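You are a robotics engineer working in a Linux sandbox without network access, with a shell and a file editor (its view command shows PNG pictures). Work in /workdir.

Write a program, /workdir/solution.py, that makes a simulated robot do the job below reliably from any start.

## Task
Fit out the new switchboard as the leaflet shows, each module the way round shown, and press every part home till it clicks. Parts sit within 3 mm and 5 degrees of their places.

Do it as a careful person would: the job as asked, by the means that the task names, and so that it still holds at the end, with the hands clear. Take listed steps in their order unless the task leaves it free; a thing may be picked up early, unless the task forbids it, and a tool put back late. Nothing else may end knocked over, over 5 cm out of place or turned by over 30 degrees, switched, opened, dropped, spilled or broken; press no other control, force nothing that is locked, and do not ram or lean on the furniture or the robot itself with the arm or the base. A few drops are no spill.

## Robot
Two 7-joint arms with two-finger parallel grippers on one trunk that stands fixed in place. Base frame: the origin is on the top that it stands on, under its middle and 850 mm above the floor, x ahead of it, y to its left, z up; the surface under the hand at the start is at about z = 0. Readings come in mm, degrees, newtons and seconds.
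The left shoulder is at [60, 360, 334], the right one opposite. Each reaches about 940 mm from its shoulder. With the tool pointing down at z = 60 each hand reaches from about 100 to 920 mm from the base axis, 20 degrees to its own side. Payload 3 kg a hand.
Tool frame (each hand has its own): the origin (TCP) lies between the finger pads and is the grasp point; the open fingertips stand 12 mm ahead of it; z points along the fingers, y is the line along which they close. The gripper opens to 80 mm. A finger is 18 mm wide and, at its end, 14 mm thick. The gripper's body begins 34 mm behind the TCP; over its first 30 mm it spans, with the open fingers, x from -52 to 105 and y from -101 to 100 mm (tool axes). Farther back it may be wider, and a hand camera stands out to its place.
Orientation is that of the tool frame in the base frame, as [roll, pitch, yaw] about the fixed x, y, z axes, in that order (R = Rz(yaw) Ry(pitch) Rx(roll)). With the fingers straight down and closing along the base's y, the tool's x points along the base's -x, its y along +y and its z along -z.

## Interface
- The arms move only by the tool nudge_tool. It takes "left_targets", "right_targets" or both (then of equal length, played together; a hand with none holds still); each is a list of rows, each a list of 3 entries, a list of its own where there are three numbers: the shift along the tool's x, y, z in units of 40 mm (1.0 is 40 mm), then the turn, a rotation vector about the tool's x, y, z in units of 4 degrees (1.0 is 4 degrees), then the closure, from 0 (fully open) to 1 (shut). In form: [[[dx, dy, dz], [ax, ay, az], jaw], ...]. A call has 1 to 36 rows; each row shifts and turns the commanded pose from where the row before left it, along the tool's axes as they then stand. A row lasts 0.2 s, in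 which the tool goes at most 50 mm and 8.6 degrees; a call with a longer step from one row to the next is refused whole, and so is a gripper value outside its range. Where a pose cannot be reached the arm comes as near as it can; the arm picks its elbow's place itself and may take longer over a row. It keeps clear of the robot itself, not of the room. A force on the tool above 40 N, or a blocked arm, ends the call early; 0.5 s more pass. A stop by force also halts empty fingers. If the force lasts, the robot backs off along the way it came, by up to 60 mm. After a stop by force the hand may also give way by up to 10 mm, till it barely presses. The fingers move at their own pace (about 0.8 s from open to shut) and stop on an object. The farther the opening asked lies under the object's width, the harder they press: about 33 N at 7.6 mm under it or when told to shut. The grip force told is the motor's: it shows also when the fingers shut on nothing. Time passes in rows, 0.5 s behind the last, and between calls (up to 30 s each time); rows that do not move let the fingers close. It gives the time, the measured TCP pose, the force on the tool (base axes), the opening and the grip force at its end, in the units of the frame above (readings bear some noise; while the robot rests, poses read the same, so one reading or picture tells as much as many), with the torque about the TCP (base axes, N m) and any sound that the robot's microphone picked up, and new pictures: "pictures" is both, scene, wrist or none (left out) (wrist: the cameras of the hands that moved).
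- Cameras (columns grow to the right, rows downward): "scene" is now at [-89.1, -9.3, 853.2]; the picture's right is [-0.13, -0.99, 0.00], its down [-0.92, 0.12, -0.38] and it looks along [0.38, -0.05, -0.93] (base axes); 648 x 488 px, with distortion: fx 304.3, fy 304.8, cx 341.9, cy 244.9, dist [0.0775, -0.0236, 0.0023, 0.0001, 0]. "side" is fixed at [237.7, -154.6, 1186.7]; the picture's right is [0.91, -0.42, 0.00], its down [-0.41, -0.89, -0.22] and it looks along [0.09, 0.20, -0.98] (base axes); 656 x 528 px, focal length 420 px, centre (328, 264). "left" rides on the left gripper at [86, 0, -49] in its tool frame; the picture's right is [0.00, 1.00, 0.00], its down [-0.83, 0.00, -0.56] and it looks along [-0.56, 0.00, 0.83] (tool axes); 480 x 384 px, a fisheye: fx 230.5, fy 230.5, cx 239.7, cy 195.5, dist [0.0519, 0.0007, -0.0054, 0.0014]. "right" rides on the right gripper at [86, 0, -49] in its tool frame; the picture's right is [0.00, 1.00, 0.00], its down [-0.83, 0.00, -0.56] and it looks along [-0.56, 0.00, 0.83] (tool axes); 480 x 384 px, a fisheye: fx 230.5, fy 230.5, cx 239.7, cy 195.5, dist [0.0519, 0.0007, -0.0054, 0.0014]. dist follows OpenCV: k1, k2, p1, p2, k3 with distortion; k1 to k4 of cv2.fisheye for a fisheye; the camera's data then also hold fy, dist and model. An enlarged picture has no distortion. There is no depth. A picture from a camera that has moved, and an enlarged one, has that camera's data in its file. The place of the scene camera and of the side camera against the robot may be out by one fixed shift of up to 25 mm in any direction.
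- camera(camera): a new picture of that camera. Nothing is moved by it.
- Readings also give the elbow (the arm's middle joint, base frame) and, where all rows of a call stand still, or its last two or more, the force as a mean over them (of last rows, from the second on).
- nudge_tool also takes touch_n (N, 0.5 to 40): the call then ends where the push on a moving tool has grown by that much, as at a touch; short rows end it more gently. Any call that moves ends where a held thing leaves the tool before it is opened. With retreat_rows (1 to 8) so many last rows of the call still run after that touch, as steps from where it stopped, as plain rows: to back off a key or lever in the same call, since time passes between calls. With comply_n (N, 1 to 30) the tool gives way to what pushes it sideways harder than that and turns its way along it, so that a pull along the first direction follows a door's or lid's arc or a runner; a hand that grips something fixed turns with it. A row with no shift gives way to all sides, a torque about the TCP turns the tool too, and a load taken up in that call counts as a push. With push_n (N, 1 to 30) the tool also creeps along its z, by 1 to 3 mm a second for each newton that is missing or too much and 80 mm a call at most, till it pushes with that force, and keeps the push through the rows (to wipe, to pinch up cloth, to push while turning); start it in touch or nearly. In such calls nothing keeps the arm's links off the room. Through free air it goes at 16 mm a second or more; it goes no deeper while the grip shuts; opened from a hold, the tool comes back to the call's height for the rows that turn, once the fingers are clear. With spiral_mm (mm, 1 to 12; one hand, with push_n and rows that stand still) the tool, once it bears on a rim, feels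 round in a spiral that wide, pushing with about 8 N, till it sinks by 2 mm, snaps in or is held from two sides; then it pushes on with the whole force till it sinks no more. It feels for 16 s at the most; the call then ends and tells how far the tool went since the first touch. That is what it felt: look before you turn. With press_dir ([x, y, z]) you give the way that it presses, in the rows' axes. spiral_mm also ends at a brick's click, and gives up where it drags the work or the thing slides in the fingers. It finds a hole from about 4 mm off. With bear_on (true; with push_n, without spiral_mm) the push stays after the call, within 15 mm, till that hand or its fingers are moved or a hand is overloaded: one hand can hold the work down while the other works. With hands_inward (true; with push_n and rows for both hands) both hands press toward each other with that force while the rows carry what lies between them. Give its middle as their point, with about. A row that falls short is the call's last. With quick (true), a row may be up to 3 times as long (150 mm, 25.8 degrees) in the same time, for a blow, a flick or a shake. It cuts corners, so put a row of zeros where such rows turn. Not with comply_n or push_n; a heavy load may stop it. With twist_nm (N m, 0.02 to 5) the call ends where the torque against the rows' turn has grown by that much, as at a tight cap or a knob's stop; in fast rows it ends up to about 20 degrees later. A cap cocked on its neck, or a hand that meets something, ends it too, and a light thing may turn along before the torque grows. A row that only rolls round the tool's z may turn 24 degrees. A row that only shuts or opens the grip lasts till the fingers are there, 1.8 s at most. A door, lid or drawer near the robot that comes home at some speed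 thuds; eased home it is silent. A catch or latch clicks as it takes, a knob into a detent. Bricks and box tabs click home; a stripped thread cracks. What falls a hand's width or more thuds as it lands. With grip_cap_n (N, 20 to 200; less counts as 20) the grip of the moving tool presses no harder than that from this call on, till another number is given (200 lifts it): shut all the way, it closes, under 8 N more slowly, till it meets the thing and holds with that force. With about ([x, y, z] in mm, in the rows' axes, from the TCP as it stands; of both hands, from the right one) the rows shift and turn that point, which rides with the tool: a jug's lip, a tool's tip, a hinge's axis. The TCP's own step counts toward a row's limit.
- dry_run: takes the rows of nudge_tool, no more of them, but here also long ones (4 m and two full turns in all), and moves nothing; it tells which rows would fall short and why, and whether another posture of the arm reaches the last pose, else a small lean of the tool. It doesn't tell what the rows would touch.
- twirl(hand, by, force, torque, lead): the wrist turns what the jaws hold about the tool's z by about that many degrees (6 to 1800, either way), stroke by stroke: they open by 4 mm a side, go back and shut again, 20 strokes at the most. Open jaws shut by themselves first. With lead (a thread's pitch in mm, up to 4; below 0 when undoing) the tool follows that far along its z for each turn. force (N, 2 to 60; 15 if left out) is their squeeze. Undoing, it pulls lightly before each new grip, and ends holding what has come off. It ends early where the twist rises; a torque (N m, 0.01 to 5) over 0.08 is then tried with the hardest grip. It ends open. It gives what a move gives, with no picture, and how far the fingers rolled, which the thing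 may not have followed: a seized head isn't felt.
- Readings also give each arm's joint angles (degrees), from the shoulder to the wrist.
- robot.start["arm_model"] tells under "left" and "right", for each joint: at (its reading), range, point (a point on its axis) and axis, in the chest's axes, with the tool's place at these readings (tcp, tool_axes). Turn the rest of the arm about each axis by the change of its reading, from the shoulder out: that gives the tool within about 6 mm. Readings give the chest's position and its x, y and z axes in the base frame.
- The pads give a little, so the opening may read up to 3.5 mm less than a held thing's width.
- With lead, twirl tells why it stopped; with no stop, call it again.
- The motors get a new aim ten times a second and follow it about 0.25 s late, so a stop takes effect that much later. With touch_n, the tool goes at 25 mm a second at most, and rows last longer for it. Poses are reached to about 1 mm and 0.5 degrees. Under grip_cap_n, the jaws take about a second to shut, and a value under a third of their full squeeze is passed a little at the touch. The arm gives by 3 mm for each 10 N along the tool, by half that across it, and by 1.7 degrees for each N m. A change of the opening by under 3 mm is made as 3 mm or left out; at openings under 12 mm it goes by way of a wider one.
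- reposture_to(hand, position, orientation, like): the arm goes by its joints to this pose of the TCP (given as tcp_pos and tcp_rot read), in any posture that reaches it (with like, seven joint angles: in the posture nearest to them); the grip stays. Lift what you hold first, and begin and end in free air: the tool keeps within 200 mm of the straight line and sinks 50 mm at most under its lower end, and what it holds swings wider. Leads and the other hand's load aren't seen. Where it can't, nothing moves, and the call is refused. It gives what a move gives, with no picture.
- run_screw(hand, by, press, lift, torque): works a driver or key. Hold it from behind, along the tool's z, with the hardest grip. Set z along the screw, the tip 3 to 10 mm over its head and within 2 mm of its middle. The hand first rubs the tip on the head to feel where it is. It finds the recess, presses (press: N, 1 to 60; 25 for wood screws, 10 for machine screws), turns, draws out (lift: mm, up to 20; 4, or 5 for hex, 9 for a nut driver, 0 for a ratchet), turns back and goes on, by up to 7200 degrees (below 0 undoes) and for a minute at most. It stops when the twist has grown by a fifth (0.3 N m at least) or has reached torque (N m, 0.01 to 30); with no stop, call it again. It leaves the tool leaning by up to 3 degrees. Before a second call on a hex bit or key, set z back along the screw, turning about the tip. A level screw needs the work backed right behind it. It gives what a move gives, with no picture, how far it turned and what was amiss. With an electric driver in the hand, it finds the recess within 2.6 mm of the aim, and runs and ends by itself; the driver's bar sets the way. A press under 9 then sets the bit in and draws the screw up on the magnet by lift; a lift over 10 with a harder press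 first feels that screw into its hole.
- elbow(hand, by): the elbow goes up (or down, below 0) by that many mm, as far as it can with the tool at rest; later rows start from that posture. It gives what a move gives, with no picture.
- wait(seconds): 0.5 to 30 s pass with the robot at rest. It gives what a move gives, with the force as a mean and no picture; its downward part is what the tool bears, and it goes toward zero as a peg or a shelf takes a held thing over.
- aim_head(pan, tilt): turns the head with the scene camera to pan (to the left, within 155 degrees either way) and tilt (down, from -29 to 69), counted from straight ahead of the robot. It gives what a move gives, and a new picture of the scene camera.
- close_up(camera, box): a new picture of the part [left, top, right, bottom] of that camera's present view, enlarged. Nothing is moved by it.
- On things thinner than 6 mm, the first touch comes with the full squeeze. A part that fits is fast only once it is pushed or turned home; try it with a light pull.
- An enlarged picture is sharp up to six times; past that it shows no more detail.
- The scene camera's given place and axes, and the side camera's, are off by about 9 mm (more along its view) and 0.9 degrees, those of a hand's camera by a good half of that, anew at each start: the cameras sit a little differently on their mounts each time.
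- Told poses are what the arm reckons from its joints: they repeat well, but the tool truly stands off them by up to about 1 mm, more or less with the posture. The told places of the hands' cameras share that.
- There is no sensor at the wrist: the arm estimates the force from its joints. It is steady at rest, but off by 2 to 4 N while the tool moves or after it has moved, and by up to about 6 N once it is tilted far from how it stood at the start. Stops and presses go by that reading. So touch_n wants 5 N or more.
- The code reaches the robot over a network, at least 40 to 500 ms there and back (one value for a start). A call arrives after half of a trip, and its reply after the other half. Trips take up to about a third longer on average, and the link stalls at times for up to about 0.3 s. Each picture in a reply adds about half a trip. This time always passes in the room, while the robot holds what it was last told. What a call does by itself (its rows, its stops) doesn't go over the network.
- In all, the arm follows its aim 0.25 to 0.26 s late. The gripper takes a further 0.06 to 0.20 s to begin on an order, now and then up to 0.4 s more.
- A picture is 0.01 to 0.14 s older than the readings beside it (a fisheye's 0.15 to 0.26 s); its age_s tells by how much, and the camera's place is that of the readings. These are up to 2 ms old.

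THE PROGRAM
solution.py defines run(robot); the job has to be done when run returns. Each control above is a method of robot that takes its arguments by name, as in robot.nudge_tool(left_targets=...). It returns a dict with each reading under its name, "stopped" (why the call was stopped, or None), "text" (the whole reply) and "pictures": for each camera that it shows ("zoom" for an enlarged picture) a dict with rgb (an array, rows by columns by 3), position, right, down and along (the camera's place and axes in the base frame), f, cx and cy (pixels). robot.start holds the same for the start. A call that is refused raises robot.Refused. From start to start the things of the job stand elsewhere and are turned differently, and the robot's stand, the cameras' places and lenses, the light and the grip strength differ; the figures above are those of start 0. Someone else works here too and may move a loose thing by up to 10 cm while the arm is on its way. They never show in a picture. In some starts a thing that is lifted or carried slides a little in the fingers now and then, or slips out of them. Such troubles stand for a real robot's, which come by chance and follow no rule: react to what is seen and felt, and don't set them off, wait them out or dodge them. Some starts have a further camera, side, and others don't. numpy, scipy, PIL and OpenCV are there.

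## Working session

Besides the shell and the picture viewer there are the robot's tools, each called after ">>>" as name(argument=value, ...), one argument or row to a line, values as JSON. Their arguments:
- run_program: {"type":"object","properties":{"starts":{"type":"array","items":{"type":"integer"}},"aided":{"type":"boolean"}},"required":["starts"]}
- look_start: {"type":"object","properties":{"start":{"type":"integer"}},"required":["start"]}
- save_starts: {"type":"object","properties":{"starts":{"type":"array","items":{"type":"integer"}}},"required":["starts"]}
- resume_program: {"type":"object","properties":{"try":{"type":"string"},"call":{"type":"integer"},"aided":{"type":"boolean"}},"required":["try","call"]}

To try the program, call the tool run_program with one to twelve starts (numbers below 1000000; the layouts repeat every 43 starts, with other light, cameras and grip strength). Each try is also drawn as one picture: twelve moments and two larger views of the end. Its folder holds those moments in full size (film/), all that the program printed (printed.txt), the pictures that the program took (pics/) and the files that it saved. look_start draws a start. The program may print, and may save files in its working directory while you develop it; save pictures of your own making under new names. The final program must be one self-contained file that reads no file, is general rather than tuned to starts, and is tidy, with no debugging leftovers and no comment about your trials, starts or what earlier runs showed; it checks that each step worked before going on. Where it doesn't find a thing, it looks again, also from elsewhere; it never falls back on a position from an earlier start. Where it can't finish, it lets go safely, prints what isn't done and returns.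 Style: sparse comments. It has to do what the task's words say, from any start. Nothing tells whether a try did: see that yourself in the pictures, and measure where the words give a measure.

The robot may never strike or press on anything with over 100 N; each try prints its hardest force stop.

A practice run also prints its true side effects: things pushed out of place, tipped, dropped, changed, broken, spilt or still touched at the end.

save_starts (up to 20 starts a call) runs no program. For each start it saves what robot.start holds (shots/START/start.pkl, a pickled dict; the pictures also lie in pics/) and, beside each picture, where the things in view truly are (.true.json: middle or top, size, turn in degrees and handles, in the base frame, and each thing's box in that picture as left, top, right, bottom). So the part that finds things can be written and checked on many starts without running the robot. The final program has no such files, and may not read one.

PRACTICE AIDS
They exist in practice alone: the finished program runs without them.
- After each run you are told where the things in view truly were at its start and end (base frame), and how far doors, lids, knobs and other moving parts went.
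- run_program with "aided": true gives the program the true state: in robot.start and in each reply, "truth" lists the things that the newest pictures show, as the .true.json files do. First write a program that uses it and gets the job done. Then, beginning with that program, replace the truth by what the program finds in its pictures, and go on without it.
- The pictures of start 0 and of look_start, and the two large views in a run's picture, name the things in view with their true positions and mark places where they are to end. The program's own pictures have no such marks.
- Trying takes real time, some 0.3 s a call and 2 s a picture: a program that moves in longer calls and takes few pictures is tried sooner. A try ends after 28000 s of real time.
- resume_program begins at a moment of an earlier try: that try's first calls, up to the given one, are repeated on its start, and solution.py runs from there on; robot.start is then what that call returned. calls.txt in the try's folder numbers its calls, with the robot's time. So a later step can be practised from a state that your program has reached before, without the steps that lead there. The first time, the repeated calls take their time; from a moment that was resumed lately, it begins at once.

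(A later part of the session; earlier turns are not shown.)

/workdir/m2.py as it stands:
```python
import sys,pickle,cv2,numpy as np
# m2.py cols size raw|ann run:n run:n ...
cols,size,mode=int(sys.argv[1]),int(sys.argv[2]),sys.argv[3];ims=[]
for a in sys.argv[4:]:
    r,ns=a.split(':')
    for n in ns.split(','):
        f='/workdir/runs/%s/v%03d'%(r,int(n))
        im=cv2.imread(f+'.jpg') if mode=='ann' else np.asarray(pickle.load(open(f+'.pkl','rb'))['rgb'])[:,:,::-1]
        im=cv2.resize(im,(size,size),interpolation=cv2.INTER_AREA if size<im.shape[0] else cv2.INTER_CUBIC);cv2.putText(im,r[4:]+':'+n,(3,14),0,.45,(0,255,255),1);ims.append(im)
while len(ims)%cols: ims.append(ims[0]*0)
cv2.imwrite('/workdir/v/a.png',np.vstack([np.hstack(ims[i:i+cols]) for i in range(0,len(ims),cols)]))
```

>>> run_program(
  starts=[4,5,6,7,10,11,12,13],
)

```text
start 4: the program ran to its end; ended at 1132 s after 639 calls; force stops 0; side effects: none; picture: runs/023_start4/film.png
truly, at the start (base frame, mm): switchboard case middle [251.0, -4.0, 18.0], turned 33.0 degrees; black rocker middle [234.0, 343.0, 23.0], turned -88.0 degrees; black rocker middle [232.0, 423.0, 23.0], turned -88.0 degrees; blue bell push middle [238.0, 223.0, 23.0], turned -88.0 degrees; blank module middle [236.0, 303.0, 21.0], turned -88.0 degrees; fan regulator middle [297.0, 337.0, 25.0], turned -11.0 degrees; white outlet module middle [312.0, 246.0, 21.0], turned -88.0 degrees; black rocker middle [237.0, 263.0, 23.0], turned -88.0 degrees; red lamp rocker middle [233.0, 383.0, 23.0], turned -88.0 degrees; grey outlet module middle [306.0, 406.0, 21.0], turned -88.0 degrees; black fan knob middle [375.0, 328.0, 12.0], turned -88.0 degrees; green safety cap middle [372.0, 408.0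, 17.0], turned -88.0 degrees; cover plate middle [273.0, -359.0, 20.0], turned -69.0 degrees; orange safety cap middle [378.0, 248.0, 17.0], turned -88.0 degrees; ceiling light switch middle [638.0, 374.0, 265.0], turned to 7.0 degrees (shut -7.0, open 7.0); sink light switch middle [638.0, 350.0, 268.0], turned to -7.0 degrees (shut -7.0, open 7.0)
truly, at the end (base frame, mm): switchboard case middle [250.0, -3.0, 18.0], turned 33.0 degrees; black rocker middle [258.0, -36.0, 32.0], turned 33.0 degrees; black rocker middle [186.0, -7.0, 31.0], turned 33.0 degrees; blue bell push middle [223.0, 18.0, 31.0], turned 33.0 degrees; blank module middle [242.0, 30.0, 29.0], turned 33.0 degrees; fan regulator middle [270.0, 48.0, 33.0], turned 33.0 degrees; white outlet module middle [230.0, -55.0, 29.0], turned 33.0 degrees; black rocker middle [204.0, 5.0, 31.0], turned 33.0 degrees; red lamp rocker middle [277.0, -24.0, 31.0], turned 33.0 degrees; grey outlet module middle [305.0, -5.0, 29.0], turned 33.0 degrees; black fan knob middle [270.0, 48.0, 53.0], turned 37.0 degrees; green safety cap middle [230.0, -55.0, 50.0], turned 33.0 degrees; cover plate middle [250.0, -3.0, 40.0], turned 33.0 degrees; orange safety cap middle [305.0, -5.0, 50.0], turned 33.0 degrees; kettle lid middle [461.0, -745.0, 185.0], turned to -0.0 degrees (shut 0.0, open 80.0); ceiling light switch middle [638.0, 374.0, 265.0], turned to 7.0 degrees (shut -7.0, open 7.0)
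truly, parts that move: ceiling light switch turns from -7 (shut) to 7 (open) degrees: 7 at the start, 7 to 7 on the way, 7 at the end; sink light switch turns from -7 (shut) to 7 (open) degrees: -7 at the start, -7 to -7 on the way, -7 at the end; right socket switch turns from -7 (shut) to 7 (open) degrees: -7 at the start, -7 to -7 on the way, -7 at the end; kettle lid turns from 0 (shut) to 80 (open) degrees: -0 at the start, -0 to -0 on the way, -0 at the end
Every part has clicked home.

start 5: the program ran to its end; ended at 871 s after 623 calls; force stops 0; side effects: none; picture: runs/023_start5/film.png
truly, at the start (base frame, mm): switchboard case middle [262.0, -23.0, 18.0], turned 77.0 degrees; black rocker middle [230.0, 328.0, 23.0], turned -91.0 degrees; black rocker middle [232.0, 408.0, 23.0], turned -91.0 degrees; blue bell push middle [228.0, 208.0, 23.0], turned -91.0 degrees; blank module middle [230.0, 288.0, 21.0], turned -91.0 degrees; fan regulator middle [304.0, 306.0, 25.0], turned -91.0 degrees; white outlet module middle [302.0, 226.0, 21.0], turned -91.0 degrees; black rocker middle [229.0, 248.0, 23.0], turned -91.0 degrees; red lamp rocker middle [231.0, 368.0, 23.0], turned -91.0 degrees; grey outlet module middle [294.0, 398.0, 21.0], turned -96.0 degrees; black fan knob middle [370.0, 305.0, 12.0], turned -91.0 degrees; green safety cap middle [372.0, 385.0, 17.0], turned -91.0 degrees; cover plate middle [347.0, -392.0, 20.0], turned -92.0 degrees; orange safety cap middle [368.0, 225.0, 17.0], turned -91.0 degrees; ceiling light switch middle [638.0, 374.0, 265.0], turned to 7.0 degrees (shut -7.0, open 7.0); sink light switch middle [638.0, 350.0, 268.0], turned to -7.0 degrees (shut -7.0, open 7.0)
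truly, at the end (base frame, mm): switchboard case middle [262.0, -23.0, 18.0], turned 77.0 degrees; black rocker middle [291.0, -42.0, 31.0], turned 77.0 degrees; black rocker middle [219.0, -71.0, 31.0], turned 77.0 degrees; blue bell push middle [229.0, -27.0, 31.0], turned 77.0 degrees; blank module middle [233.0, -5.0, 29.0], turned 77.0 degrees; fan regulator middle [241.0, 28.0, 33.0], turned 77.0 degrees; white outlet module middle [283.0, -74.0, 29.0], turned 77.0 degrees; black rocker middle [223.0, -49.0, 31.0], turned 77.0 degrees; red lamp rocker middle [296.0, -20.0, 31.0], turned 77.0 degrees; grey outlet module middle [304.0, 13.0, 29.0], turned 77.0 degrees; black fan knob middle [241.0, 28.0, 53.0], turned 78.0 degrees; green safety cap middle [283.0, -74.0, 50.0], turned 77.0 degrees; cover plate middle [262.0, -23.0, 40.0], turned 77.0 degrees; orange safety cap middle [304.0, 13.0, 50.0], turned 77.0 degrees; kettle lid middle [444.0, -716.0, 185.0], turned to -0.0 degrees (shut 0.0, open 80.0); ceiling light switch middle [638.0, 374.0, 265.0], turned to 7.0 degrees (shut -7.0, open 7.0)
truly, parts that move: ceiling light switch turns from -7 (shut) to 7 (open) degrees: 7 at the start, 7 to 7 on the way, 7 at the end; sink light switch turns from -7 (shut) to 7 (open) degrees: -7 at the start, -7 to -7 on the way, -7 at the end; right socket switch turns from -7 (shut) to 7 (open) degrees: -7 at the start, -7 to -7 on the way, -7 at the end; left socket switch turns from -7 (shut) to 7 (open) degrees: -7 at the start, -7 to -7 on the way, -7 at the end; kettle lid turns from 0 (shut) to 80 (open) degrees: -0 at the start, -0 to -0 on the way, -0 at the end
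Every part has clicked home.

start 6: the program ran to its end; ended at 178 s after 116 calls; force stops 0; side effects: none; picture: runs/023_start6/film.png
truly, at the start (base frame, mm): switchboard case middle [230.0, -60.0, 18.0], turned 133.0 degrees; black rocker middle [239.0, 341.0, 23.0], turned -92.0 degrees; black rocker middle [243.0, 421.0, 23.0], turned -92.0 degrees; blue bell push middle [234.0, 221.0, 23.0], turned -92.0 degrees; blank module middle [238.0, 301.0, 21.0], turned -92.0 degrees; fan regulator middle [313.0, 318.0, 25.0], turned -92.0 degrees; white outlet module middle [309.0, 238.0, 21.0], turned -92.0 degrees; black rocker middle [236.0, 261.0, 23.0], turned -92.0 degrees; red lamp rocker middle [241.0, 381.0, 23.0], turned -92.0 degrees; grey outlet module middle [316.0, 398.0, 21.0], turned -92.0 degrees; black fan knob middle [379.0, 315.0, 12.0], turned -92.0 degrees; green safety cap middle [382.0, 395.0, 17.0], turned -92.0 degrees; cover plate middle [306.0, -393.0, 20.0], turned -87.0 degrees; orange safety cap middle [375.0, 235.0, 17.0], turned -92.0 degrees; ceiling light switch middle [638.0, 374.0, 265.0], turned to 7.0 degrees (shut -7.0, open 7.0); sink light switch middle [638.0, 350.0, 268.0], turned to -7.0 degrees (shut -7.0, open 7.0)
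truly, at the end (base frame, mm): switchboard case middle [230.0, -60.0, 18.0], turned 133.0 degrees; black rocker middle [239.0, 341.0, 23.0], turned -92.0 degrees; black rocker middle [243.0, 421.0, 23.0], turned -92.0 degrees; blue bell push middle [234.0, 221.0, 23.0], turned -92.0 degrees; blank module middle [238.0, 301.0, 21.0], turned -92.0 degrees; fan regulator middle [313.0, 318.0, 25.0], turned -92.0 degrees; white outlet module middle [309.0, 238.0, 21.0], turned -92.0 degrees; black rocker middle [236.0, 261.0, 23.0], turned -92.0 degrees; red lamp rocker middle [241.0, 381.0, 23.0], turned -92.0 degrees; grey outlet module middle [316.0, 398.0, 21.0], turned -92.0 degrees; black fan knob middle [379.0, 315.0, 12.0], turned -92.0 degrees; green safety cap middle [382.0, 395.0, 17.0], turned -92.0 degrees; cover plate middle [306.0, -393.0, 20.0], turned -87.0 degrees; orange safety cap middle [375.0, 235.0, 17.0], turned -92.0 degrees; kettle lid middle [435.0, -759.0, 185.0], turned to -0.0 degrees (shut 0.0, open 80.0); ceiling light switch middle [638.0, 374.0, 265.0], turned to 7.0 degrees (shut -7.0, open 7.0)
truly, parts that move: ceiling light switch turns from -7 (shut) to 7 (open) degrees: 7 at the start, 7 to 7 on the way, 7 at the end; sink light switch turns from -7 (shut) to 7 (open) degrees: -7 at the start, -7 to -7 on the way, -7 at the end; right socket switch turns from -7 (shut) to 7 (open) degrees: -7 at the start, -7 to -7 on the way, -7 at the end; kettle lid turns from 0 (shut) to 80 (open) degrees: -0 at the start, -0 to -0 on the way, -0 at the end
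install: the fingers met something beside the black rocker
install: the fingers met something beside the black rocker
install: the fingers met something beside the black rocker
install: the fingers met something beside the black rocker
install: the fingers met something beside the black rocker
install: the fingers met something beside the black rocker
install: the fingers met something beside the black rocker
Not fitted: black rocker, black rocker, blue bell push, blank module, fan regulator, white outlet, black rocker, red lamp rocker, grey outlet, cover plate, knob, green cap, orange cap

start 7: the program ran to its end; ended at 956 s after 671 calls; force stops 0; side effects: none; picture: runs/023_start7/film.png
truly, at the start (base frame, mm): switchboard case middle [226.0, -3.0, 18.0], turned 133.0 degrees; black rocker middle [239.0, 335.0, 23.0], turned -90.0 degrees; black rocker middle [239.0, 415.0, 23.0], turned -90.0 degrees; blue bell push middle [239.0, 215.0, 23.0], turned -90.0 degrees; blank module middle [239.0, 295.0, 21.0], turned -90.0 degrees; fan regulator middle [313.0, 315.0, 25.0], turned -90.0 degrees; white outlet module middle [313.0, 235.0, 21.0], turned -90.0 degrees; black rocker middle [239.0, 255.0, 23.0], turned -90.0 degrees; red lamp rocker middle [239.0, 375.0, 23.0], turned -90.0 degrees; grey outlet module middle [313.0, 395.0, 21.0], turned -90.0 degrees; black fan knob middle [379.0, 315.0, 12.0], turned -90.0 degrees; green safety cap middle [379.0, 395.0, 17.0], turned -90.0 degrees; cover plate middle [284.0, -330.0, 20.0], turned -93.0 degrees; orange safety cap middle [379.0, 235.0, 17.0], turned -90.0 degrees; ceiling light switch middle [638.0, 374.0, 265.0], turned to 7.0 degrees (shut -7.0, open 7.0); sink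 light switch middle [638.0, 350.0, 268.0], turned to -7.0 degrees (shut -7.0, open 7.0)
truly, at the end (base frame, mm): switchboard case middle [226.0, -6.0, 18.0], turned 133.0 degrees; black rocker middle [257.0, 8.0, 31.0], turned 133.0 degrees; black rocker middle [225.0, -52.0, 32.0], turned 133.0 degrees; blue bell push middle [210.0, -36.0, 31.0], turned 133.0 degrees; blank module middle [195.0, -19.0, 29.0], turned 133.0 degrees; fan regulator middle [172.0, 6.0, 33.0], turned 133.0 degrees; white outlet module middle [280.0, -17.0, 29.0], turned 133.0 degrees; black rocker middle [240.0, -69.0, 31.0], turned 133.0 degrees; red lamp rocker middle [242.0, 24.0, 31.0], turned 133.0 degrees; grey outlet module middle [219.0, 49.0, 29.0], turned 133.0 degrees; black fan knob middle [172.0, 6.0, 53.0], turned 133.0 degrees; green safety cap middle [280.0, -17.0, 50.0], turned 133.0 degrees; cover plate middle [226.0, -6.0, 40.0], turned 133.0 degrees; orange safety cap middle [219.0, 49.0, 50.0], turned 134.0 degrees; ceiling light switch middle [638.0, 374.0, 265.0], turned to 7.0 degrees (shut -7.0, open 7.0); sink light switch middle [638.0, 350.0, 268.0], turned to -7.0 degrees (shut -7.0, open 7.0)
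truly, parts that move: ceiling light switch turns from -7 (shut) to 7 (open) degrees: 7 at the start, 7 to 7 on the way, 7 at the end; sink light switch turns from -7 (shut) to 7 (open) degrees: -7 at the start, -7 to -7 on the way, -7 at the end; left socket switch turns from -7 (shut) to 7 (open) degrees: -7 at the start, -7 to -7 on the way, -7 at the end; right socket switch turns from -7 (shut) to 7 (open) degrees: -7 at the start, -7 to -7 on the way, -7 at the end; kettle lid turns from 0 (shut) to 80 (open) degrees: -0 at the start, -0 to -0 on the way, -0 at the end
Every part has clicked home.

start 10: the program ran to its end; ended at 352 s after 233 calls; force stops 0; side effects: none; picture: runs/023_start10/film.png
truly, at the start (base frame, mm): switchboard case middle [253.0, 13.0, 18.0], turned 146.0 degrees; black rocker middle [233.0, 347.0, 23.0], turned -91.0 degrees; black rocker middle [234.0, 427.0, 23.0], turned -91.0 degrees; blue bell push middle [232.0, 227.0, 23.0], turned -91.0 degrees; blank module middle [232.0, 307.0, 21.0], turned -91.0 degrees; fan regulator middle [307.0, 327.0, 25.0], turned -91.0 degrees; white outlet module middle [306.0, 247.0, 21.0], turned -91.0 degrees; black rocker middle [232.0, 267.0, 23.0], turned -91.0 degrees; red lamp rocker middle [233.0, 387.0, 23.0], turned -91.0 degrees; grey outlet module middle [307.0, 407.0, 21.0], turned -91.0 degrees; black fan knob middle [373.0, 326.0, 12.0], turned -91.0 degrees; green safety cap middle [373.0, 406.0, 17.0], turned -91.0 degrees; cover plate middle [283.0, -383.0, 20.0], turned -82.0 degrees; orange safety cap middle [372.0, 246.0, 17.0], turned -91.0 degrees; sink light switch middle [638.0, 350.0, 268.0], turned to -7.0 degrees (shut -7.0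, open 7.0); ceiling light switch middle [638.0, 374.0, 265.0], turned to 7.0 degrees (shut -7.0, open 7.0)
truly, at the end (base frame, mm): switchboard case middle [253.0, 13.0, 18.0], turned 146.0 degrees; black rocker middle [233.0, 347.0, 23.0], turned -91.0 degrees; black rocker middle [234.0, 427.0, 23.0], turned -91.0 degrees; blue bell push middle [232.0, 227.0, 23.0], turned -91.0 degrees; blank module middle [232.0, 307.0, 21.0], turned -91.0 degrees; fan regulator middle [307.0, 327.0, 25.0], turned -91.0 degrees; white outlet module middle [306.0, 247.0, 21.0], turned -91.0 degrees; black rocker middle [232.0, 267.0, 23.0], turned -91.0 degrees; red lamp rocker middle [233.0, 387.0, 23.0], turned -91.0 degrees; grey outlet module middle [307.0, 407.0, 21.0], turned -91.0 degrees; black fan knob middle [373.0, 326.0, 12.0], turned -91.0 degrees; green safety cap middle [373.0, 406.0, 17.0], turned -91.0 degrees; cover plate middle [283.0, -383.0, 20.0], turned -82.0 degrees; orange safety cap middle [372.0, 246.0, 17.0], turned -91.0 degrees; kettle lid middle [421.0, -710.0, 185.0], turned to -0.0 degrees (shut 0.0, open 80.0); ceiling light switch middle [638.0, 374.0, 265.0], turned to 7.0 degrees (shut -7.0, open 7.0)
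truly, parts that move: sink light switch turns from -7 (shut) to 7 (open) degrees: -7 at the start, -7 to -7 on the way, -7 at the end; ceiling light switch turns from -7 (shut) to 7 (open) degrees: 7 at the start, 7 to 7 on the way, 7 at the end; right socket switch turns from -7 (shut) to 7 (open) degrees: -7 at the start, -7 to -7 on the way, -7 at the end; kettle lid turns from 0 (shut) to 80 (open) degrees: -0 at the start, -0 to -0 on the way, -0 at the end
install: the case is nowhere to be seen
install: the case is nowhere to be seen
install: the case is nowhere to be seen
install: the case is nowhere to be seen
install: the case is nowhere to be seen
install: the case is nowhere to be seen
install: the case is nowhere to be seen
Not fitted: black rocker, black rocker, blue bell push, blank module, fan regulator, white outlet, black rocker, red lamp rocker, grey outlet, cover plate, knob, green cap, orange cap

start 11: the program ran to its end; ended at 1039 s after 717 calls; force stops 0; side effects: none; picture: runs/023_start11/film.png
truly, at the start (base frame, mm): switchboard case middle [213.0, -80.0, 18.0], turned -27.0 degrees; black rocker middle [236.0, 330.0, 23.0], turned -93.0 degrees; black rocker middle [240.0, 410.0, 23.0], turned -93.0 degrees; blue bell push middle [229.0, 210.0, 23.0], turned -93.0 degrees; blank module middle [233.0, 290.0, 21.0], turned -93.0 degrees; fan regulator middle [302.0, 318.0, 25.0], turned 90.0 degrees; white outlet module middle [304.0, 226.0, 21.0], turned -93.0 degrees; black rocker middle [231.0, 250.0, 23.0], turned -93.0 degrees; red lamp rocker middle [238.0, 370.0, 23.0], turned -93.0 degrees; grey outlet module middle [313.0, 386.0, 21.0], turned -93.0 degrees; black fan knob middle [374.0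, 302.0, 12.0], turned -93.0 degrees; green safety cap middle [379.0, 382.0, 17.0], turned -93.0 degrees; cover plate middle [250.0, -392.0, 20.0], turned -90.0 degrees; orange safety cap middle [370.0, 222.0, 17.0], turned -93.0 degrees; ceiling light switch middle [638.0, 374.0, 265.0], turned to 7.0 degrees (shut -7.0, open 7.0); sink light switch middle [638.0, 350.0, 268.0], turned to -7.0 degrees (shut -7.0, open 7.0)
truly, at the end (base frame, mm): switchboard case middle [215.0, -79.0, 18.0], turned -28.0 degrees; black rocker middle [200.0, -35.0, 31.0], turned -28.0 degrees; black rocker middle [181.0, -24.0, 31.0], turned -28.0 degrees; blue bell push middle [220.0, -45.0, 31.0], turned -28.0 degrees; blank module middle [240.0, -56.0, 29.0], turned -28.0 degrees; fan regulator middle [270.0, -72.0, 33.0], turned -27.0 degrees; white outlet module middle [160.0, -87.0, 29.0], turned -27.0 degrees; black rocker middle [190.0, -102.0, 31.0], turned -28.0 degrees; red lamp rocker middle [210.0, -113.0, 31.0], turned -28.0 degrees; grey outlet module middle [240.0, -129.0, 29.0], turned -28.0 degrees; black fan knob middle [270.0, -72.0, 53.0], turned -28.0 degrees; green safety cap middle [160.0, -87.0, 50.0], turned -28.0 degrees; cover plate middle [215.0, -79.0, 40.0], turned -28.0 degrees; orange safety cap middle [240.0, -129.0, 50.0], turned -27.0 degrees; kettle lid middle [462.0, -741.0, 185.0], turned to -0.0 degrees (shut 0.0, open 80.0); ceiling light switch middle [638.0, 374.0, 265.0], turned to 7.0 degrees (shut -7.0, open 7.0)
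truly, parts that move: ceiling light switch turns from -7 (shut) to 7 (open) degrees: 7 at the start, 7 to 7 on the way, 7 at the end; sink light switch turns from -7 (shut) to 7 (open) degrees: -7 at the start, -7 to -7 on the way, -7 at the end; right socket switch turns from -7 (shut) to 7 (open) degrees: -7 at the start, -7 to -7 on the way, -7 at the end; left socket switch turns from -7 (shut) to 7 (open) degrees: -7 at the start, -7 to -7 on the way, -7 at the end; kettle lid turns from 0 (shut) to 80 (open) degrees: -0 at the start, -0 to -0 on the way, -0 at the end
install: the fingers met something beside the cover plate
install: the fingers met something beside the cover plate
Every part has clicked home.

start 12: the program ran to its end; ended at 1060 s after 714 calls; force stops 0; side effects: none; picture: runs/023_start12/film.png
truly, at the start (base frame, mm): switchboard case middle [244.0, -89.0, 18.0], turned 69.0 degrees; black rocker middle [237.0, 347.0, 23.0], turned -93.0 degrees; black rocker middle [241.0, 427.0, 23.0], turned -93.0 degrees; blue bell push middle [230.0, 227.0, 23.0], turned -93.0 degrees; blank module middle [234.0, 307.0, 21.0], turned -93.0 degrees; fan regulator middle [309.0, 323.0, 25.0], turned -93.0 degrees; white outlet module middle [305.0, 255.0, 21.0], turned 133.0 degrees; black rocker middle [232.0, 267.0, 23.0], turned -93.0 degrees; red lamp rocker middle [239.0, 387.0, 23.0], turned -93.0 degrees; grey outlet module middle [314.0, 403.0, 21.0], turned -93.0 degrees; black fan knob middle [375.0, 320.0, 12.0], turned -93.0 degrees; green safety cap middle [379.0, 400.0, 17.0], turned -93.0 degrees; cover plate middle [299.0, -396.0, 20.0], turned -88.0 degrees; orange safety cap middle [371.0,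 240.0, 17.0], turned -93.0 degrees; sink light switch middle [638.0, 350.0, 268.0], turned to -7.0 degrees (shut -7.0, open 7.0); ceiling light switch middle [638.0, 374.0, 265.0], turned to 7.0 degrees (shut -7.0, open 7.0)
truly, at the end (base frame, mm): switchboard case middle [244.0, -91.0, 18.0], turned 69.0 degrees; black rocker middle [270.0, -113.0, 31.0], turned 69.0 degrees; black rocker middle [194.0, -132.0, 31.0], turned 68.0 degrees; blue bell push middle [211.0, -90.0, 31.0], turned 69.0 degrees; blank module middle [218.0, -69.0, 29.0], turned 69.0 degrees; fan regulator middle [231.0, -37.0, 33.0], turned 68.0 degrees; white outlet module middle [258.0, -144.0, 29.0], turned 68.0 degrees; black rocker middle [203.0, -111.0, 32.0], turned 69.0 degrees; red lamp rocker middle [278.0, -92.0, 31.0], turned 69.0 degrees; grey outlet module middle [291.0, -61.0, 29.0], turned 69.0 degrees; black fan knob middle [231.0, -37.0, 53.0], turned 71.0 degrees; green safety cap middle [258.0, -144.0, 50.0], turned 68.0 degrees; cover plate middle [244.0, -91.0, 40.0], turned 69.0 degrees; orange safety cap middle [291.0, -61.0, 50.0], turned 68.0 degrees; kettle lid middle [415.0, -723.0, 185.0], turned to -0.0 degrees (shut 0.0, open 80.0); ceiling light switch middle [638.0, 374.0, 265.0], turned to 7.0 degrees (shut -7.0, open 7.0)
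truly, parts that move: sink light switch turns from -7 (shut) to 7 (open) degrees: -7 at the start, -7 to -7 on the way, -7 at the end; ceiling light switch turns from -7 (shut) to 7 (open) degrees: 7 at the start, 7 to 7 on the way, 7 at the end; right socket switch turns from -7 (shut) to 7 (open) degrees: -7 at the start, -7 to -7 on the way, -7 at the end; left socket switch turns from -7 (shut) to 7 (open) degrees: -7 at the start, -7 to -7 on the way, -7 at the end; kettle lid turns from 0 (shut) to 80 (open) degrees: -0 at the start, -0 to -0 on the way, -0 at the end
Every part has clicked home.

start 13: the program ran to its end; ended at 1144 s after 666 calls; force stops 0; side effects: none; picture: runs/023_start13/film.png
truly, at the start (base frame, mm): switchboard case middle [266.0, -26.0, 18.0], turned -136.0 degrees; black rocker middle [229.0, 334.0, 23.0], turned -86.0 degrees; black rocker middle [224.0, 413.0, 23.0], turned -86.0 degrees; blue bell push middle [236.0, 214.0, 23.0], turned -86.0 degrees; blank module middle [232.0, 294.0, 21.0], turned -86.0 degrees; fan regulator middle [312.0, 326.0, 25.0], turned -163.0 degrees; white outlet module middle [309.0, 238.0, 21.0], turned -86.0 degrees; black rocker middle [234.0, 254.0, 23.0], turned -86.0 degrees; red lamp rocker middle [227.0, 373.0, 23.0], turned -86.0 degrees; grey outlet module middle [299.0, 398.0, 21.0], turned -86.0 degrees; black fan knob middle [370.0, 322.0, 12.0], turned -86.0 degrees; green safety cap middle [365.0, 402.0, 17.0], turned -86.0 degrees; cover plate middle [343.0, -394.0, 20.0], turned -87.0 degrees; orange safety cap middle [375.0, 242.0, 17.0], turned -86.0 degrees; sink light switch middle [638.0, 350.0, 268.0], turned to -7.0 degrees (shut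 -7.0, open 7.0); ceiling light switch middle [638.0, 374.0, 265.0], turned to 7.0 degrees (shut -7.0, open 7.0)
truly, at the end (base frame, mm): switchboard case middle [267.0, -30.0, 18.0], turned -136.0 degrees; black rocker middle [253.0, 1.0, 32.0], turned -136.0 degrees; black rocker middle [330.0, -14.0, 31.0], turned -136.0 degrees; blue bell push middle [298.0, -45.0, 31.0], turned -136.0 degrees; blank module middle [281.0, -60.0, 29.0], turned -136.0 degrees; fan regulator middle [257.0, -84.0, 33.0], turned -136.0 degrees; white outlet module middle [277.0, 25.0, 29.0], turned -136.0 degrees; black rocker middle [314.0, -29.0, 31.0], turned -137.0 degrees; red lamp rocker middle [237.0, -15.0, 31.0], turned -136.0 degrees; grey outlet module middle [212.0, -38.0, 29.0], turned -136.0 degrees; black fan knob middle [257.0, -84.0, 53.0], turned -136.0 degrees; green safety cap middle [277.0, 25.0, 50.0], turned -136.0 degrees; cover plate middle [267.0, -30.0, 40.0], turned -136.0 degrees; orange safety cap middle [212.0, -38.0, 50.0], turned -136.0 degrees; ceiling light switch middle [638.0, 374.0, 265.0], turned to 7.0 degrees (shut -7.0, open 7.0); kettle lid middle [462.0, -767.0, 185.0], turned to -0.0 degrees (shut 0.0, open 80.0)
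truly, parts that move: sink light switch turns from -7 (shut) to 7 (open) degrees: -7 at the start, -7 to -7 on the way, -7 at the end; ceiling light switch turns from -7 (shut) to 7 (open) degrees: 7 at the start, 7 to 7 on the way, 7 at the end; right socket switch turns from -7 (shut) to 7 (open) degrees: -7 at the start, -7 to -7 on the way, -7 at the end; left socket switch turns from -7 (shut) to 7 (open) degrees: -7 at the start, -7 to -7 on the way, -7 at the end; kettle lid turns from 0 (shut) to 80 (open) degrees: -0 at the start, -0 to -0 on the way, -0 at the end
Every part has clicked home.
```

```bash
cd /workdir; python3 sm.py 023 | cut -c1-220 | uniq | grep -v 'Every part'; echo; head -24 runs/023_start6/log.txt | cut -c1-420;  head -20 runs/023_start10/log.txt | cut -c1-200; grep -A22 '== cover' runs/023_start11/log.txt | cut -c1-200
```

```text
##### 023_start10 END calls 233
   black rocker 0 PRINT install: the case is nowhere to be seen
   black rocker 0 PRINT Not fitted: black rocker, black rocker, blue bell push, blank module, fan regulator, white outlet, black rocker, red lamp rocker, grey outlet, cover plate, knob, green cap, orange cap
   forces | held - case - close - insp - refused 0
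##### 023_start11 END calls 717
   black rocker [v009] held [ 0.12  0.25 -0.23  0.15  8.9  -0.08] 0.79 0.79
   black rocker 0    ! 78 [178. -32.  90.] w 0.0 [] out of reach
   black rocker [v013] held [ 0.24  0.24 -0.07 -0.05  8.89  0.01] 0.79 0.8
   blank module [v021] held [-0.42  0.25  0.03 -0.03  9.3  -0.12] 0.83 0.85
   red lamp rocker [v037] held [ 0.42  0.24 -0.25 -0.01  8.85 -0.05] 0.81 0.81
   cover plate 434   press 8.1/1 8.0/4 7.9/11 7.8/14 7.8/20 7.7/23 7.7/26 7.6/32 NO CLICK
   cover plate 434   press 8.1/2 8.1/4 8.0/11 7.9/15 7.8/21 7.7/25 7.7/31 7.5/34 NO CLICK
   cover plate 434 PRINT install: the fingers met something beside the cover plate
   cover plate 434   press 8.2/2 8.2/4 8.1/10 8.0/14 7.9/20 7.9/24 7.8/27 7.6/33 NO CLICK
   cover plate 434   press 8.3/1 8.2/3 8.1/10 8.0/13 7.9/20 7.9/23 7.8/26 7.7/32 7.7/36 NO CLICK
   cover plate 434 PRINT install: the fingers met something beside the cover plate
   green cap 647    ! 669 [160. -87.  63.] w 13.4 ['heard: snap'] stopped in row 7 (left hand): the force on the tool changed by as much as was asked; the commanded pose now lies on the row's line, as far along as the to
   forces 18 14 18 14 18 23 15 9 24 32X 34X 33X 36X 19 23 18 | held 0.70-0.95(14) case 0.62-0.77(14) close 0.69-0.88(13) insp 0.52-0.95(30) refused 0
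##### 023_start12 END calls 714
   black rocker [v009] held [-0.2  -0.3  -0.44  0.04  9.06  0.21] 0.72 0.71
   black rocker [v013] held [-0.61 -0.32 -0.36  0.15  8.99  0.25] 0.76 0.75
   blank module [v021] held [-0.21 -0.27 -0.08 -0.11  9.08  0.07] 0.77 0.78
   black rocker [v033] held [ 1.09 -0.34  3.6  -0.17  8.87  0.03] 0.74 0.74
   red lamp rocker [v040] held [ 0.22 -0.31  0.01 -0.11  9.09  0.38] 0.77 0.78
   orange cap 666   reached 6.6 of -1
   forces 12 8 15 10 19 22 13 7 23 19 21 21 22 | held 0.68-0.85(14) case 0.59-0.81(14) close 0.69-0.92(13) insp 0.57-0.94(26) refused 5
##### 023_start13 END calls 666
   black rocker [v009] held [ 1.38  0.15 -0.3   0.16  8.87 -0.12] 0.79 0.79
   blank module [v023] held [ 0.48  0.09 -0.05  0.12  9.07  0.08] 0.78 0.78
   black rocker [v035] held [ 0.01  0.13 -0.41  0.07  9.03  0.03] 0.78 0.78
   red lamp rocker [v039] held [-0.37  0.05 -0.23  0.13  8.97  0.03] 0.8 0.8
   forces 30 25 31 10 22 1 23 23 19 16 23 16 15 | held 0.73-0.89(15) case 0.50-0.78(15) close 0.68-0.90(13) insp 0.55-0.98(26) refused 5
##### 023_start4 END calls 639
   black rocker [v009] held [-0.69  0.04  0.39 -0.02  8.86  0.14] 0.79 0.79
   blank module [v021] held [ 0.62  0.09  0.36 -0.02  9.09  0.06] 0.86 0.86
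   black rocker [v034] held [-0.62  0.06 -0.35 -0.2   9.04  0.15] 0.76 0.76
   red lamp rocker [v038] held [-0.86  0.06  0.25  0.08  8.72  0.23] 0.81 0.81
   red lamp rocker 324    ! 355 [281. -25.  89.] w 0.0 [] out of reach
   red lamp rocker 324    ! 356 [281. -25.  89.] w 0.0 [] out of reach
   red lamp rocker 324    ! 368 [282. -26.  72.] w 0.0 [] out of reach
   knob 488   reached 11.6 of -1
   knob 488   reached 11.4 of -1
   knob 488   reached 3.1 of -1
   forces 13 16 13 11 16 24 9 13 16 18 14 20 25 | held 0.65-0.88(16) case 0.58-0.85(16) close 0.71-0.91(14) insp 0.67-0.96(26) refused 1
##### 023_start5 END calls 623
   black rocker [v009] held [ 1.16  0.31  0.14  0.17  9.12 -0.14] 0.8 0.79
   black rocker 0    ! 64 [221. -71.  88.] w 0.0 [] out of reach
   black rocker 0    ! 65 [222. -67.  86.] w 0.0 [] out of reach
   black rocker 0    ! 78 [226. -67.  68.] w 0.0 [] out of reach
   black rocker 0    ! 79 [227. -67.  68.] w 79.9 [] out of reach
   blank module [v021] held [-0.    0.26  0.39 -0.05  9.08  0.02] 0.84 0.84
   white outlet [v029] held [-0.56  0.27  5.75  0.04 -3.75 -0.08] 0.83 0.83
   black rocker [v033] held [-1.    0.32 -0.43  0.23  8.85 -0.07] 0.78 0.78
   red lamp rocker [v037] held [ 2.23  0.25  2.68 -0.13  8.83 -0.04] 0.79 0.8
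   red lamp rocker 344    ! 376 [300. -18.  88.] w 0.0 [] out of reach
   red lamp rocker 344    ! 377 [301. -17.  88.] w 0.0 [] out of reach
   red lamp rocker 344    ! 390 [302. -16.  72.] w 0.0 [] out of reach
   grey outlet [v041] held [ 0.42  0.21  4.49  0.05 -2.68 -0.2 ] 0.83 0.83
   forces 16 18 11 13 22 16 12 13 22 15 17 17 18 | held 0.71-0.86(13) case 0.63-0.80(13) close 0.71-0.93(13) insp 0.66-0.97(26) refused 0
##### 023_start6 END calls 116
   black rocker 0    ! 45 [237. 261.  53.] w 25.4 [] out of reach
   black rocker 0 PRINT install: the fingers met something beside the black rocker
   black rocker 0    ! 54 [237. 263.  53.] w 26.1 [] out of reach
   black rocker 0 PRINT install: the fingers met something beside the black rocker
   black rocker 0    ! 63 [237. 260.  53.] w 25.7 [] out of reach
   black rocker 0 PRINT install: the fingers met something beside the black rocker
   black rocker 0    ! 72 [237. 261.  52.] w 25.7 [] out of reach
   black rocker 0 PRINT install: the fingers met something beside the black rocker
   black rocker 0    ! 81 [237. 262.  53.] w 26.1 [] out of reach
   black rocker 0 PRINT install: the fingers met something beside the black rocker
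   black rocker 0    ! 90 [237. 260.  52.] w 26.1 [] out of reach
   black rocker 0 PRINT install: the fingers met something beside the black rocker
   black rocker 0    ! 99 [237. 261.  52.] w 26.5 [] out of reach
   black rocker 0 PRINT install: the fingers met something beside the black rocker
   black rocker 0 PRINT Not fitted: black rocker, black rocker, blue bell push, blank module, fan regulator, white outlet, black rocker, red lamp rocker, grey outlet, cover plate, knob, green cap, orange cap
   forces | held - case - close 0.83-0.86(7) insp - refused 1
##### 023_start7 END calls 671
   black rocker [v013] held [ 0.34  0.28 -0.16 -0.03  9.25 -0.48] 0.73 0.74
   blank module [v021] held [0.57 0.05 0.45 0.13 9.   0.07] 0.73 0.73
   black rocker [v033] held [-0.69  0.33  0.01  0.21  8.96 -0.29] 0.76 0.74
   red lamp rocker [v037] held [-0.6   0.36 -0.23  0.17  8.97 -0.34] 0.79 0.79
   forces 25 14 26 14 22 20 20 13 24 26 22 24 9 | held 0.72-0.81(13) case 0.55-0.81(13) close 0.68-0.88(13) insp 0.63-0.96(26) refused 9

===== black rocker t 0.0 call 0
[v001] find case [(array([231.31, -59.09]), 132.48701982860518, 0.5586666525968114)]
[v002] [v003] [v004] calib [  2.5    0.29  -4.04   0.14  -0.13  -0.09 230.16 -59.71 133.46] [0.79, 0.86, 0.85] 0.3107232723641289
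[v005] [v006] [v007] [('black rocker', [243.0, 421.0], -93, 0.71), ('red lamp rocker', [241.0, 381.0], -93, 0.63), ('green cap', [382.0, 395.0], -92, 0.59), ('grey outlet', [316.0, 398.0], -92, 0.57), ('black rocker', [239.0, 341.0], -92, 0.72), ('black rocker', [236.0, 261.0], -92, 0.71), ('white outlet', [309.0, 238.0], -92, 0.67), ('fan regulator', [312.0, 318.0], -92, 0.8), ('blue bell push', [235.0, 221.0], -92,
REFUSED [  28.   -9.   13.  170.  159.   -3. -120.] [247. 255. 103.]
[v008] close black rocker [236.05 261.22   4.  ] -92.5 sup 0.86 ev 45 cost 133 hold -90
   ! 45 [237. 261.  53.] w 25.4 [] out of reach
  lower end [ 0.95 -0.42 11.7 ] [ 1.6  1.6 -2. ]
PRINT install: the fingers met something beside the black rocker
[v009] close black rocker [236.32 261.44   4.  ] -92.3 sup 0.85 ev 44 cost 133 hold -90
   ! 54 [237. 263.  53.] w 26.1 [] out of reach
  lower end [ 0.53 -0.04 12.1 ] [0.6 0.9 0.9]
PRINT install: the fingers met something beside the black rocker
[v010] close black rocker [236.35 261.51   4.  ] -92.3 sup 0.84 ev 44 cost 133 hold -90
   ! 63 [237. 260.  53.] w 25.7 [] out of reach
  lower end [ 0.3  -0.51 11.7 ] [0.3 1.8 0.4]
PRINT install: the fingers met something beside the black rocker
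[v011] close black rocker [236.41 261.69   4.  ] -92.3 sup 0.83 ev 43 cost 133 hold -90
   ! 72 [237. 261.  52.] w 25.7 [] out of reach
  lower end [ 0.39 -0.39 11.2 ] [ 1.5 -0.6  0.2]
PRINT install: the fingers met something beside the black rocker
[v012] close black rocker [236.34 261.49   4.  ] -92.3 sup 0.85 ev 45 cost 133 hold -90
   ! 81 [237. 262.  53.] w 26.1 [] out of reach
  lower end [ 0.91 -0.29 12.  ] [-0.3  0.6 -0.3]
===== black rocker t 0.0 call 0
[v001] find case []
[v002] find case []
[v003] find case []
[v004] find case []
[v005] find case []
[v006] find case []
[v007] find case []
[v008] find case []
[v009] find case []
PRINT install: the case is nowhere to be seen
[v010] find case []
[v011] find case []
[v012] find case []
[v013] find case []
[v014] find case []
[v015] find case []
[v016] find case []
[v017] find case []
[v018] find case []
===== cover plate t 634.9 call 434
[v044] [v045] [v046] calib [  4.4   -0.73  -7.06   0.4   -0.44  -0.29 215.43 -80.21 -27.36] [0.58, 0.65, 0.6] 0.5236791320251492
[v047] [v048] close cover plate [ 250.15 -392.16   16.  ] 90.3 sup 0.82 ev 85 cost 173 hold 180
  lower end [ 0.   -0.44 -0.1 ] [-0.4  0.7  1.3]
  gripped 16.7 29.9
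  -- over t 730.4 call 487
[v049] held [ 0.5  -0.09 -0.29 -0.15  0.02 -0.16] 0.95 0.95
case [-0.1  -0.01  0.02] 0.67
  lower end [-0.3  -0.31  1.3 ] [-1.   0.6  5.7]
  reached 9.1 of 7.8
  -- placed t 738.2 call 493
[v050] inspect [ 0.49 -0.49 -0.25  0.79  0.25 -0.07] 0.56
  lower end [-0.41 -0.2  10.09] [ 0.3 -0.3  2.7]
  press 8.1/1 8.0/4 7.9/11 7.8/14 7.8/20 7.7/23 7.7/26 7.6/32 NO CLICK
  lower end [ 0.49  0.1  10.09] [-1.4 -0.2  2.7]
  press 8.1/2 8.1/4 8.0/11 7.9/15 7.8/21 7.7/25 7.7/31 7.5/34 NO CLICK
[v051] inspect [ 0.47 -0.91 -0.03  1.08  0.28 -0.08] 0.53
  lower end [-0.12 -0.19  7.15] [-0.6  1.5  2.1]
PRINT install: the fingers met something beside the cover plate
  -- placed t 778.6 call 530
[v052] inspect [ 0.33 -0.5  -0.25  0.65  0.21 -0.07] 0.53
  lower end [-0.11 -0.2  10.19] [-1.1  0.4  2.9]
  press 8.2/2 8.2/4 8.1/10 8.0/14 7.9/20 7.9/24 7.8/27 7.6/33 NO CLICK
```

```bash
cd /workdir && grep -A42 '== cover' runs/023_start11/log.txt | tail -20 | cut -c1-200; head -20 runs/023_start6/joints.txt; grep -A24 '== knob' runs/023_start4/log.txt | cut -c1-160; grep -B3 -A3 'press.*/3[01] ' runs/023_start13/log.txt | cut -c1-200; python3 m2.py 3 440 raw 023_start10:1,4,7 023_start11:49,50,51
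```

```text
  lower end [-0.31  0.1  10.29] [-1.5  1.   2.4]
  press 8.3/1 8.2/3 8.1/10 8.0/13 7.9/20 7.9/23 7.8/26 7.7/32 7.7/36 NO CLICK
[v053] inspect [ 0.32 -0.96 -0.1   1.07  0.25 -0.16] 0.52
  lower end [ 0.08 -0.22 15.38] [-0.4  0.3  3.5]
PRINT install: the fingers met something beside the cover plate
  -- placed t 819.1 call 568
[v054] inspect [ 0.17 -0.71 -0.18  0.8   0.18 -0.1 ] 0.52
  lower end [-0.31 -0.2   3.59] [-0.1  0.3  3.2]
   ! 578 [219. -73.  60.] w 0.0 ['heard: snap'] None
  press 1.6/1 1.6/2 1.4/9 1.3/12 1.2/15 0.4/19 CLICK
[v055] inspect [-0.21 -0.17  0.87  0.19  0.07  0.01] 0.68
===== knob t 837.6 call 585
[v056] [v057] close knob [374.32 301.64   4.  ] -135.0 sup 0.78 ev 11 cost 111 hold 0
  lower end [ 0.09 -0.28 -0.6 ] [-1.4  0.1  0.7]
  gripped 24.8 30.1
  -- over t 910.2 call 625
[v058] held [ 2.25  0.25 -2.97  0.01 -0.07 -0.1 ] 0.74 0.81
case [-0.23 -0.47  0.1 ] 0.62
[v059] held [ 0.39  0.37 -0.93  0.01 -0.1  -0.1 ] 0.7 0.79
case [ 0.02 -0.1  -0.05] 0.66
40 [236. 261.  70.] 0 [ 150.  -15. -102.  169.  117.  -16.  -73.] gap [33.] None
42 [236. 262.  70.] 0 [ 150.  -15. -102.  169.  117.  -16.  -72.] gap [33.] None
43 [236. 262.  70.] 0 [ 150.  -15. -102.  169.  117.  -16.  -72.] gap [33.] None
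44 [236. 261.  55.] 0 [ 165.  -11. -114.  173.  100.  -10.  -52.] gap [26.] None
45 [237. 261.  53.] 0 [ 165.  -13. -114.  174.   96.  -12.  -48.] gap [25.] out of reach
46 [237. 261.  70.] 0 [ 148.  -17. -101.  170.  114.  -18.  -70.] gap [33.] None
47 [237. 261.  69.] 0 [ 149.  -17. -101.  170.  114.  -18.  -70.] gap [34.] None
48 [237. 260.  70.] 0 [ 149.  -17. -101.  170.  114.  -18.  -70.] gap [34.] None
49 [237. 261.  70.] 0 [ 148.  -17. -100.  170.  114.  -18.  -71.] gap [33.] None
51 [236. 263.  70.] 0 [ 148.  -16. -100.  170.  114.  -17.  -70.] gap [32.] None
52 [236. 263.  70.] 0 [ 148.  -16. -100.  170.  114.  -17.  -70.] gap [32.] None
53 [237. 263.  55.] 0 [ 165.  -12. -114.  173.  101.  -11.  -54.] gap [29.] None
54 [237. 263.  53.] 1 [ 164.  -13. -114.  173.   99.  -11.  -52.] gap [27.] out of reach
55 [236. 262.  70.] 0 [148. -17. -99. 170. 112. -18. -68.] gap [30.] None
56 [236. 262.  70.] 0 [ 148.  -17. -100.  170.  112.  -18.  -68.] gap [31.] None
57 [236. 262.  70.] 0 [147. -16. -99. 171. 112. -17. -68.] gap [29.] None
58 [236. 261.  70.] 0 [148. -16. -99. 170. 112. -17. -68.] gap [31.] None
60 [236. 260.  70.] 0 [ 148.  -16. -100.  170.  112.  -17.  -68.] gap [31.] None
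61 [236. 260.  70.] 0 [ 148.  -16. -100.  170.  112.  -17.  -68.] gap [31.] None
62 [236. 260.  55.] 0 [ 165.  -11. -114.  174.   99.  -10.  -51.] gap [25.] None
===== knob t 864.8 call 488
[v053] [v054] [v055] [v056] close knob [375.09 327.68   4.  ] -135.0 sup 0.78 ev 10 cost 137 hold 0
  lower end [ 0.31 -0.08 -0.9 ] [-1.3  1.9 -0.4]
  gripped 24.8 35.4
  -- over t 953.3 call 528
[v057] held [ 1.32 -0.02 -3.06  0.07 -0.04 -0.  ] 0.68 0.79
case [-0.54  0.01  0.28] 0.63
[v058] held [ 1.2  -0.01 -2.94  0.05  0.03  0.  ] 0.67 0.67
case [0.11 0.24 0.08] 0.64
  lower end [-0.    0.05 12.64] [-0.7  0.7  0.4]
  reached 11.6 of -1
[v059] held [ 1.19 -0.01 -3.02  0.03  0.1   0.  ] 0.65 0.79
case [-0.1  -0.5   0.07] 0.66
  lower end [ 0.38 -0.11 12.42] [-2.3  0.5 -0.6]
  reached 11.4 of -1
[v060] held [ 0.63 -0.02 -2.56  0.02  0.14  0.  ] 0.7 0.76
case [-0.07  0.34 -0.07] 0.62
  lower end [ 0.39 -0.24  4.06] [-0.3 -0.3  3.9]
  reached 3.1 of -1
  -- placed t 977.0 call 546
[v061] inspect [ 0.2  -0.44  1.48 -0.01  0.09  0.  ] 0.77
  lower end [-0.24  0.1   3.5 ] [-2.  -1.   0.4]
   ! 555 [270.  49.  74.] w 0.0 ['heard: snap'] None
  press 1.5/0 1.3/8 1.2/12 1.0/16 0.3/14 CLICK
[v062] inspect [-1.39 -0.18 -1.1  -0.06 -0.74 -0.  ] 0.78
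[v010] inspect [ 0.27  1.45 15.3  -0.55  0.11 -0.02] 0.75
  lower end [-0.06 -0.6  16.  ] [ 2.   0.3 -0.8]
   ! 87 [319.  -7.  60.] w 0.0 ['heard: snap'] None
  press 14.0/0 12.7/1 12.0/4 12.0/7 9.6/5 8.5/7 8.4/8 7.8/12 7.7/13 6.2/17 3.4/13 3.1/16 3.0/21 1.3/19 1.3/24 1.2/30 -0.1/30 CLICK
[v011] inspect [ 0.    1.95 -0.37 -0.31  0.28 -0.26] 0.86
===== black rocker t 164.7 call 90
[v012] close black rocker [234.15 253.96   4.  ] -86.6 sup 0.82 ev 40 cost 129 hold -90
--
[v020] inspect [-0.01  0.4  15.1  -0.64 -0.04  0.16] 0.9
  lower end [ 0.76  0.02 10.  ] [ 1.3 -1.7 -0.3]
   ! 187 [288. -40.  60.] w 0.0 ['heard: snap'] None
  press 8.0/1 8.0/4 8.0/7 7.9/12 7.9/14 6.3/16 3.7/12 3.2/16 3.2/18 2.1/21 1.1/24 1.0/26 0.9/28 -0.4/31 CLICK
[v021] inspect [ 0.28  0.49  0.85 -0.1   0.07  0.2 ] 0.88
===== blank module t 326.9 call 190
[v022] close blank module [230.99 293.57   4.  ] 93.3 sup 0.88 ev 23 cost 202 hold 90
```

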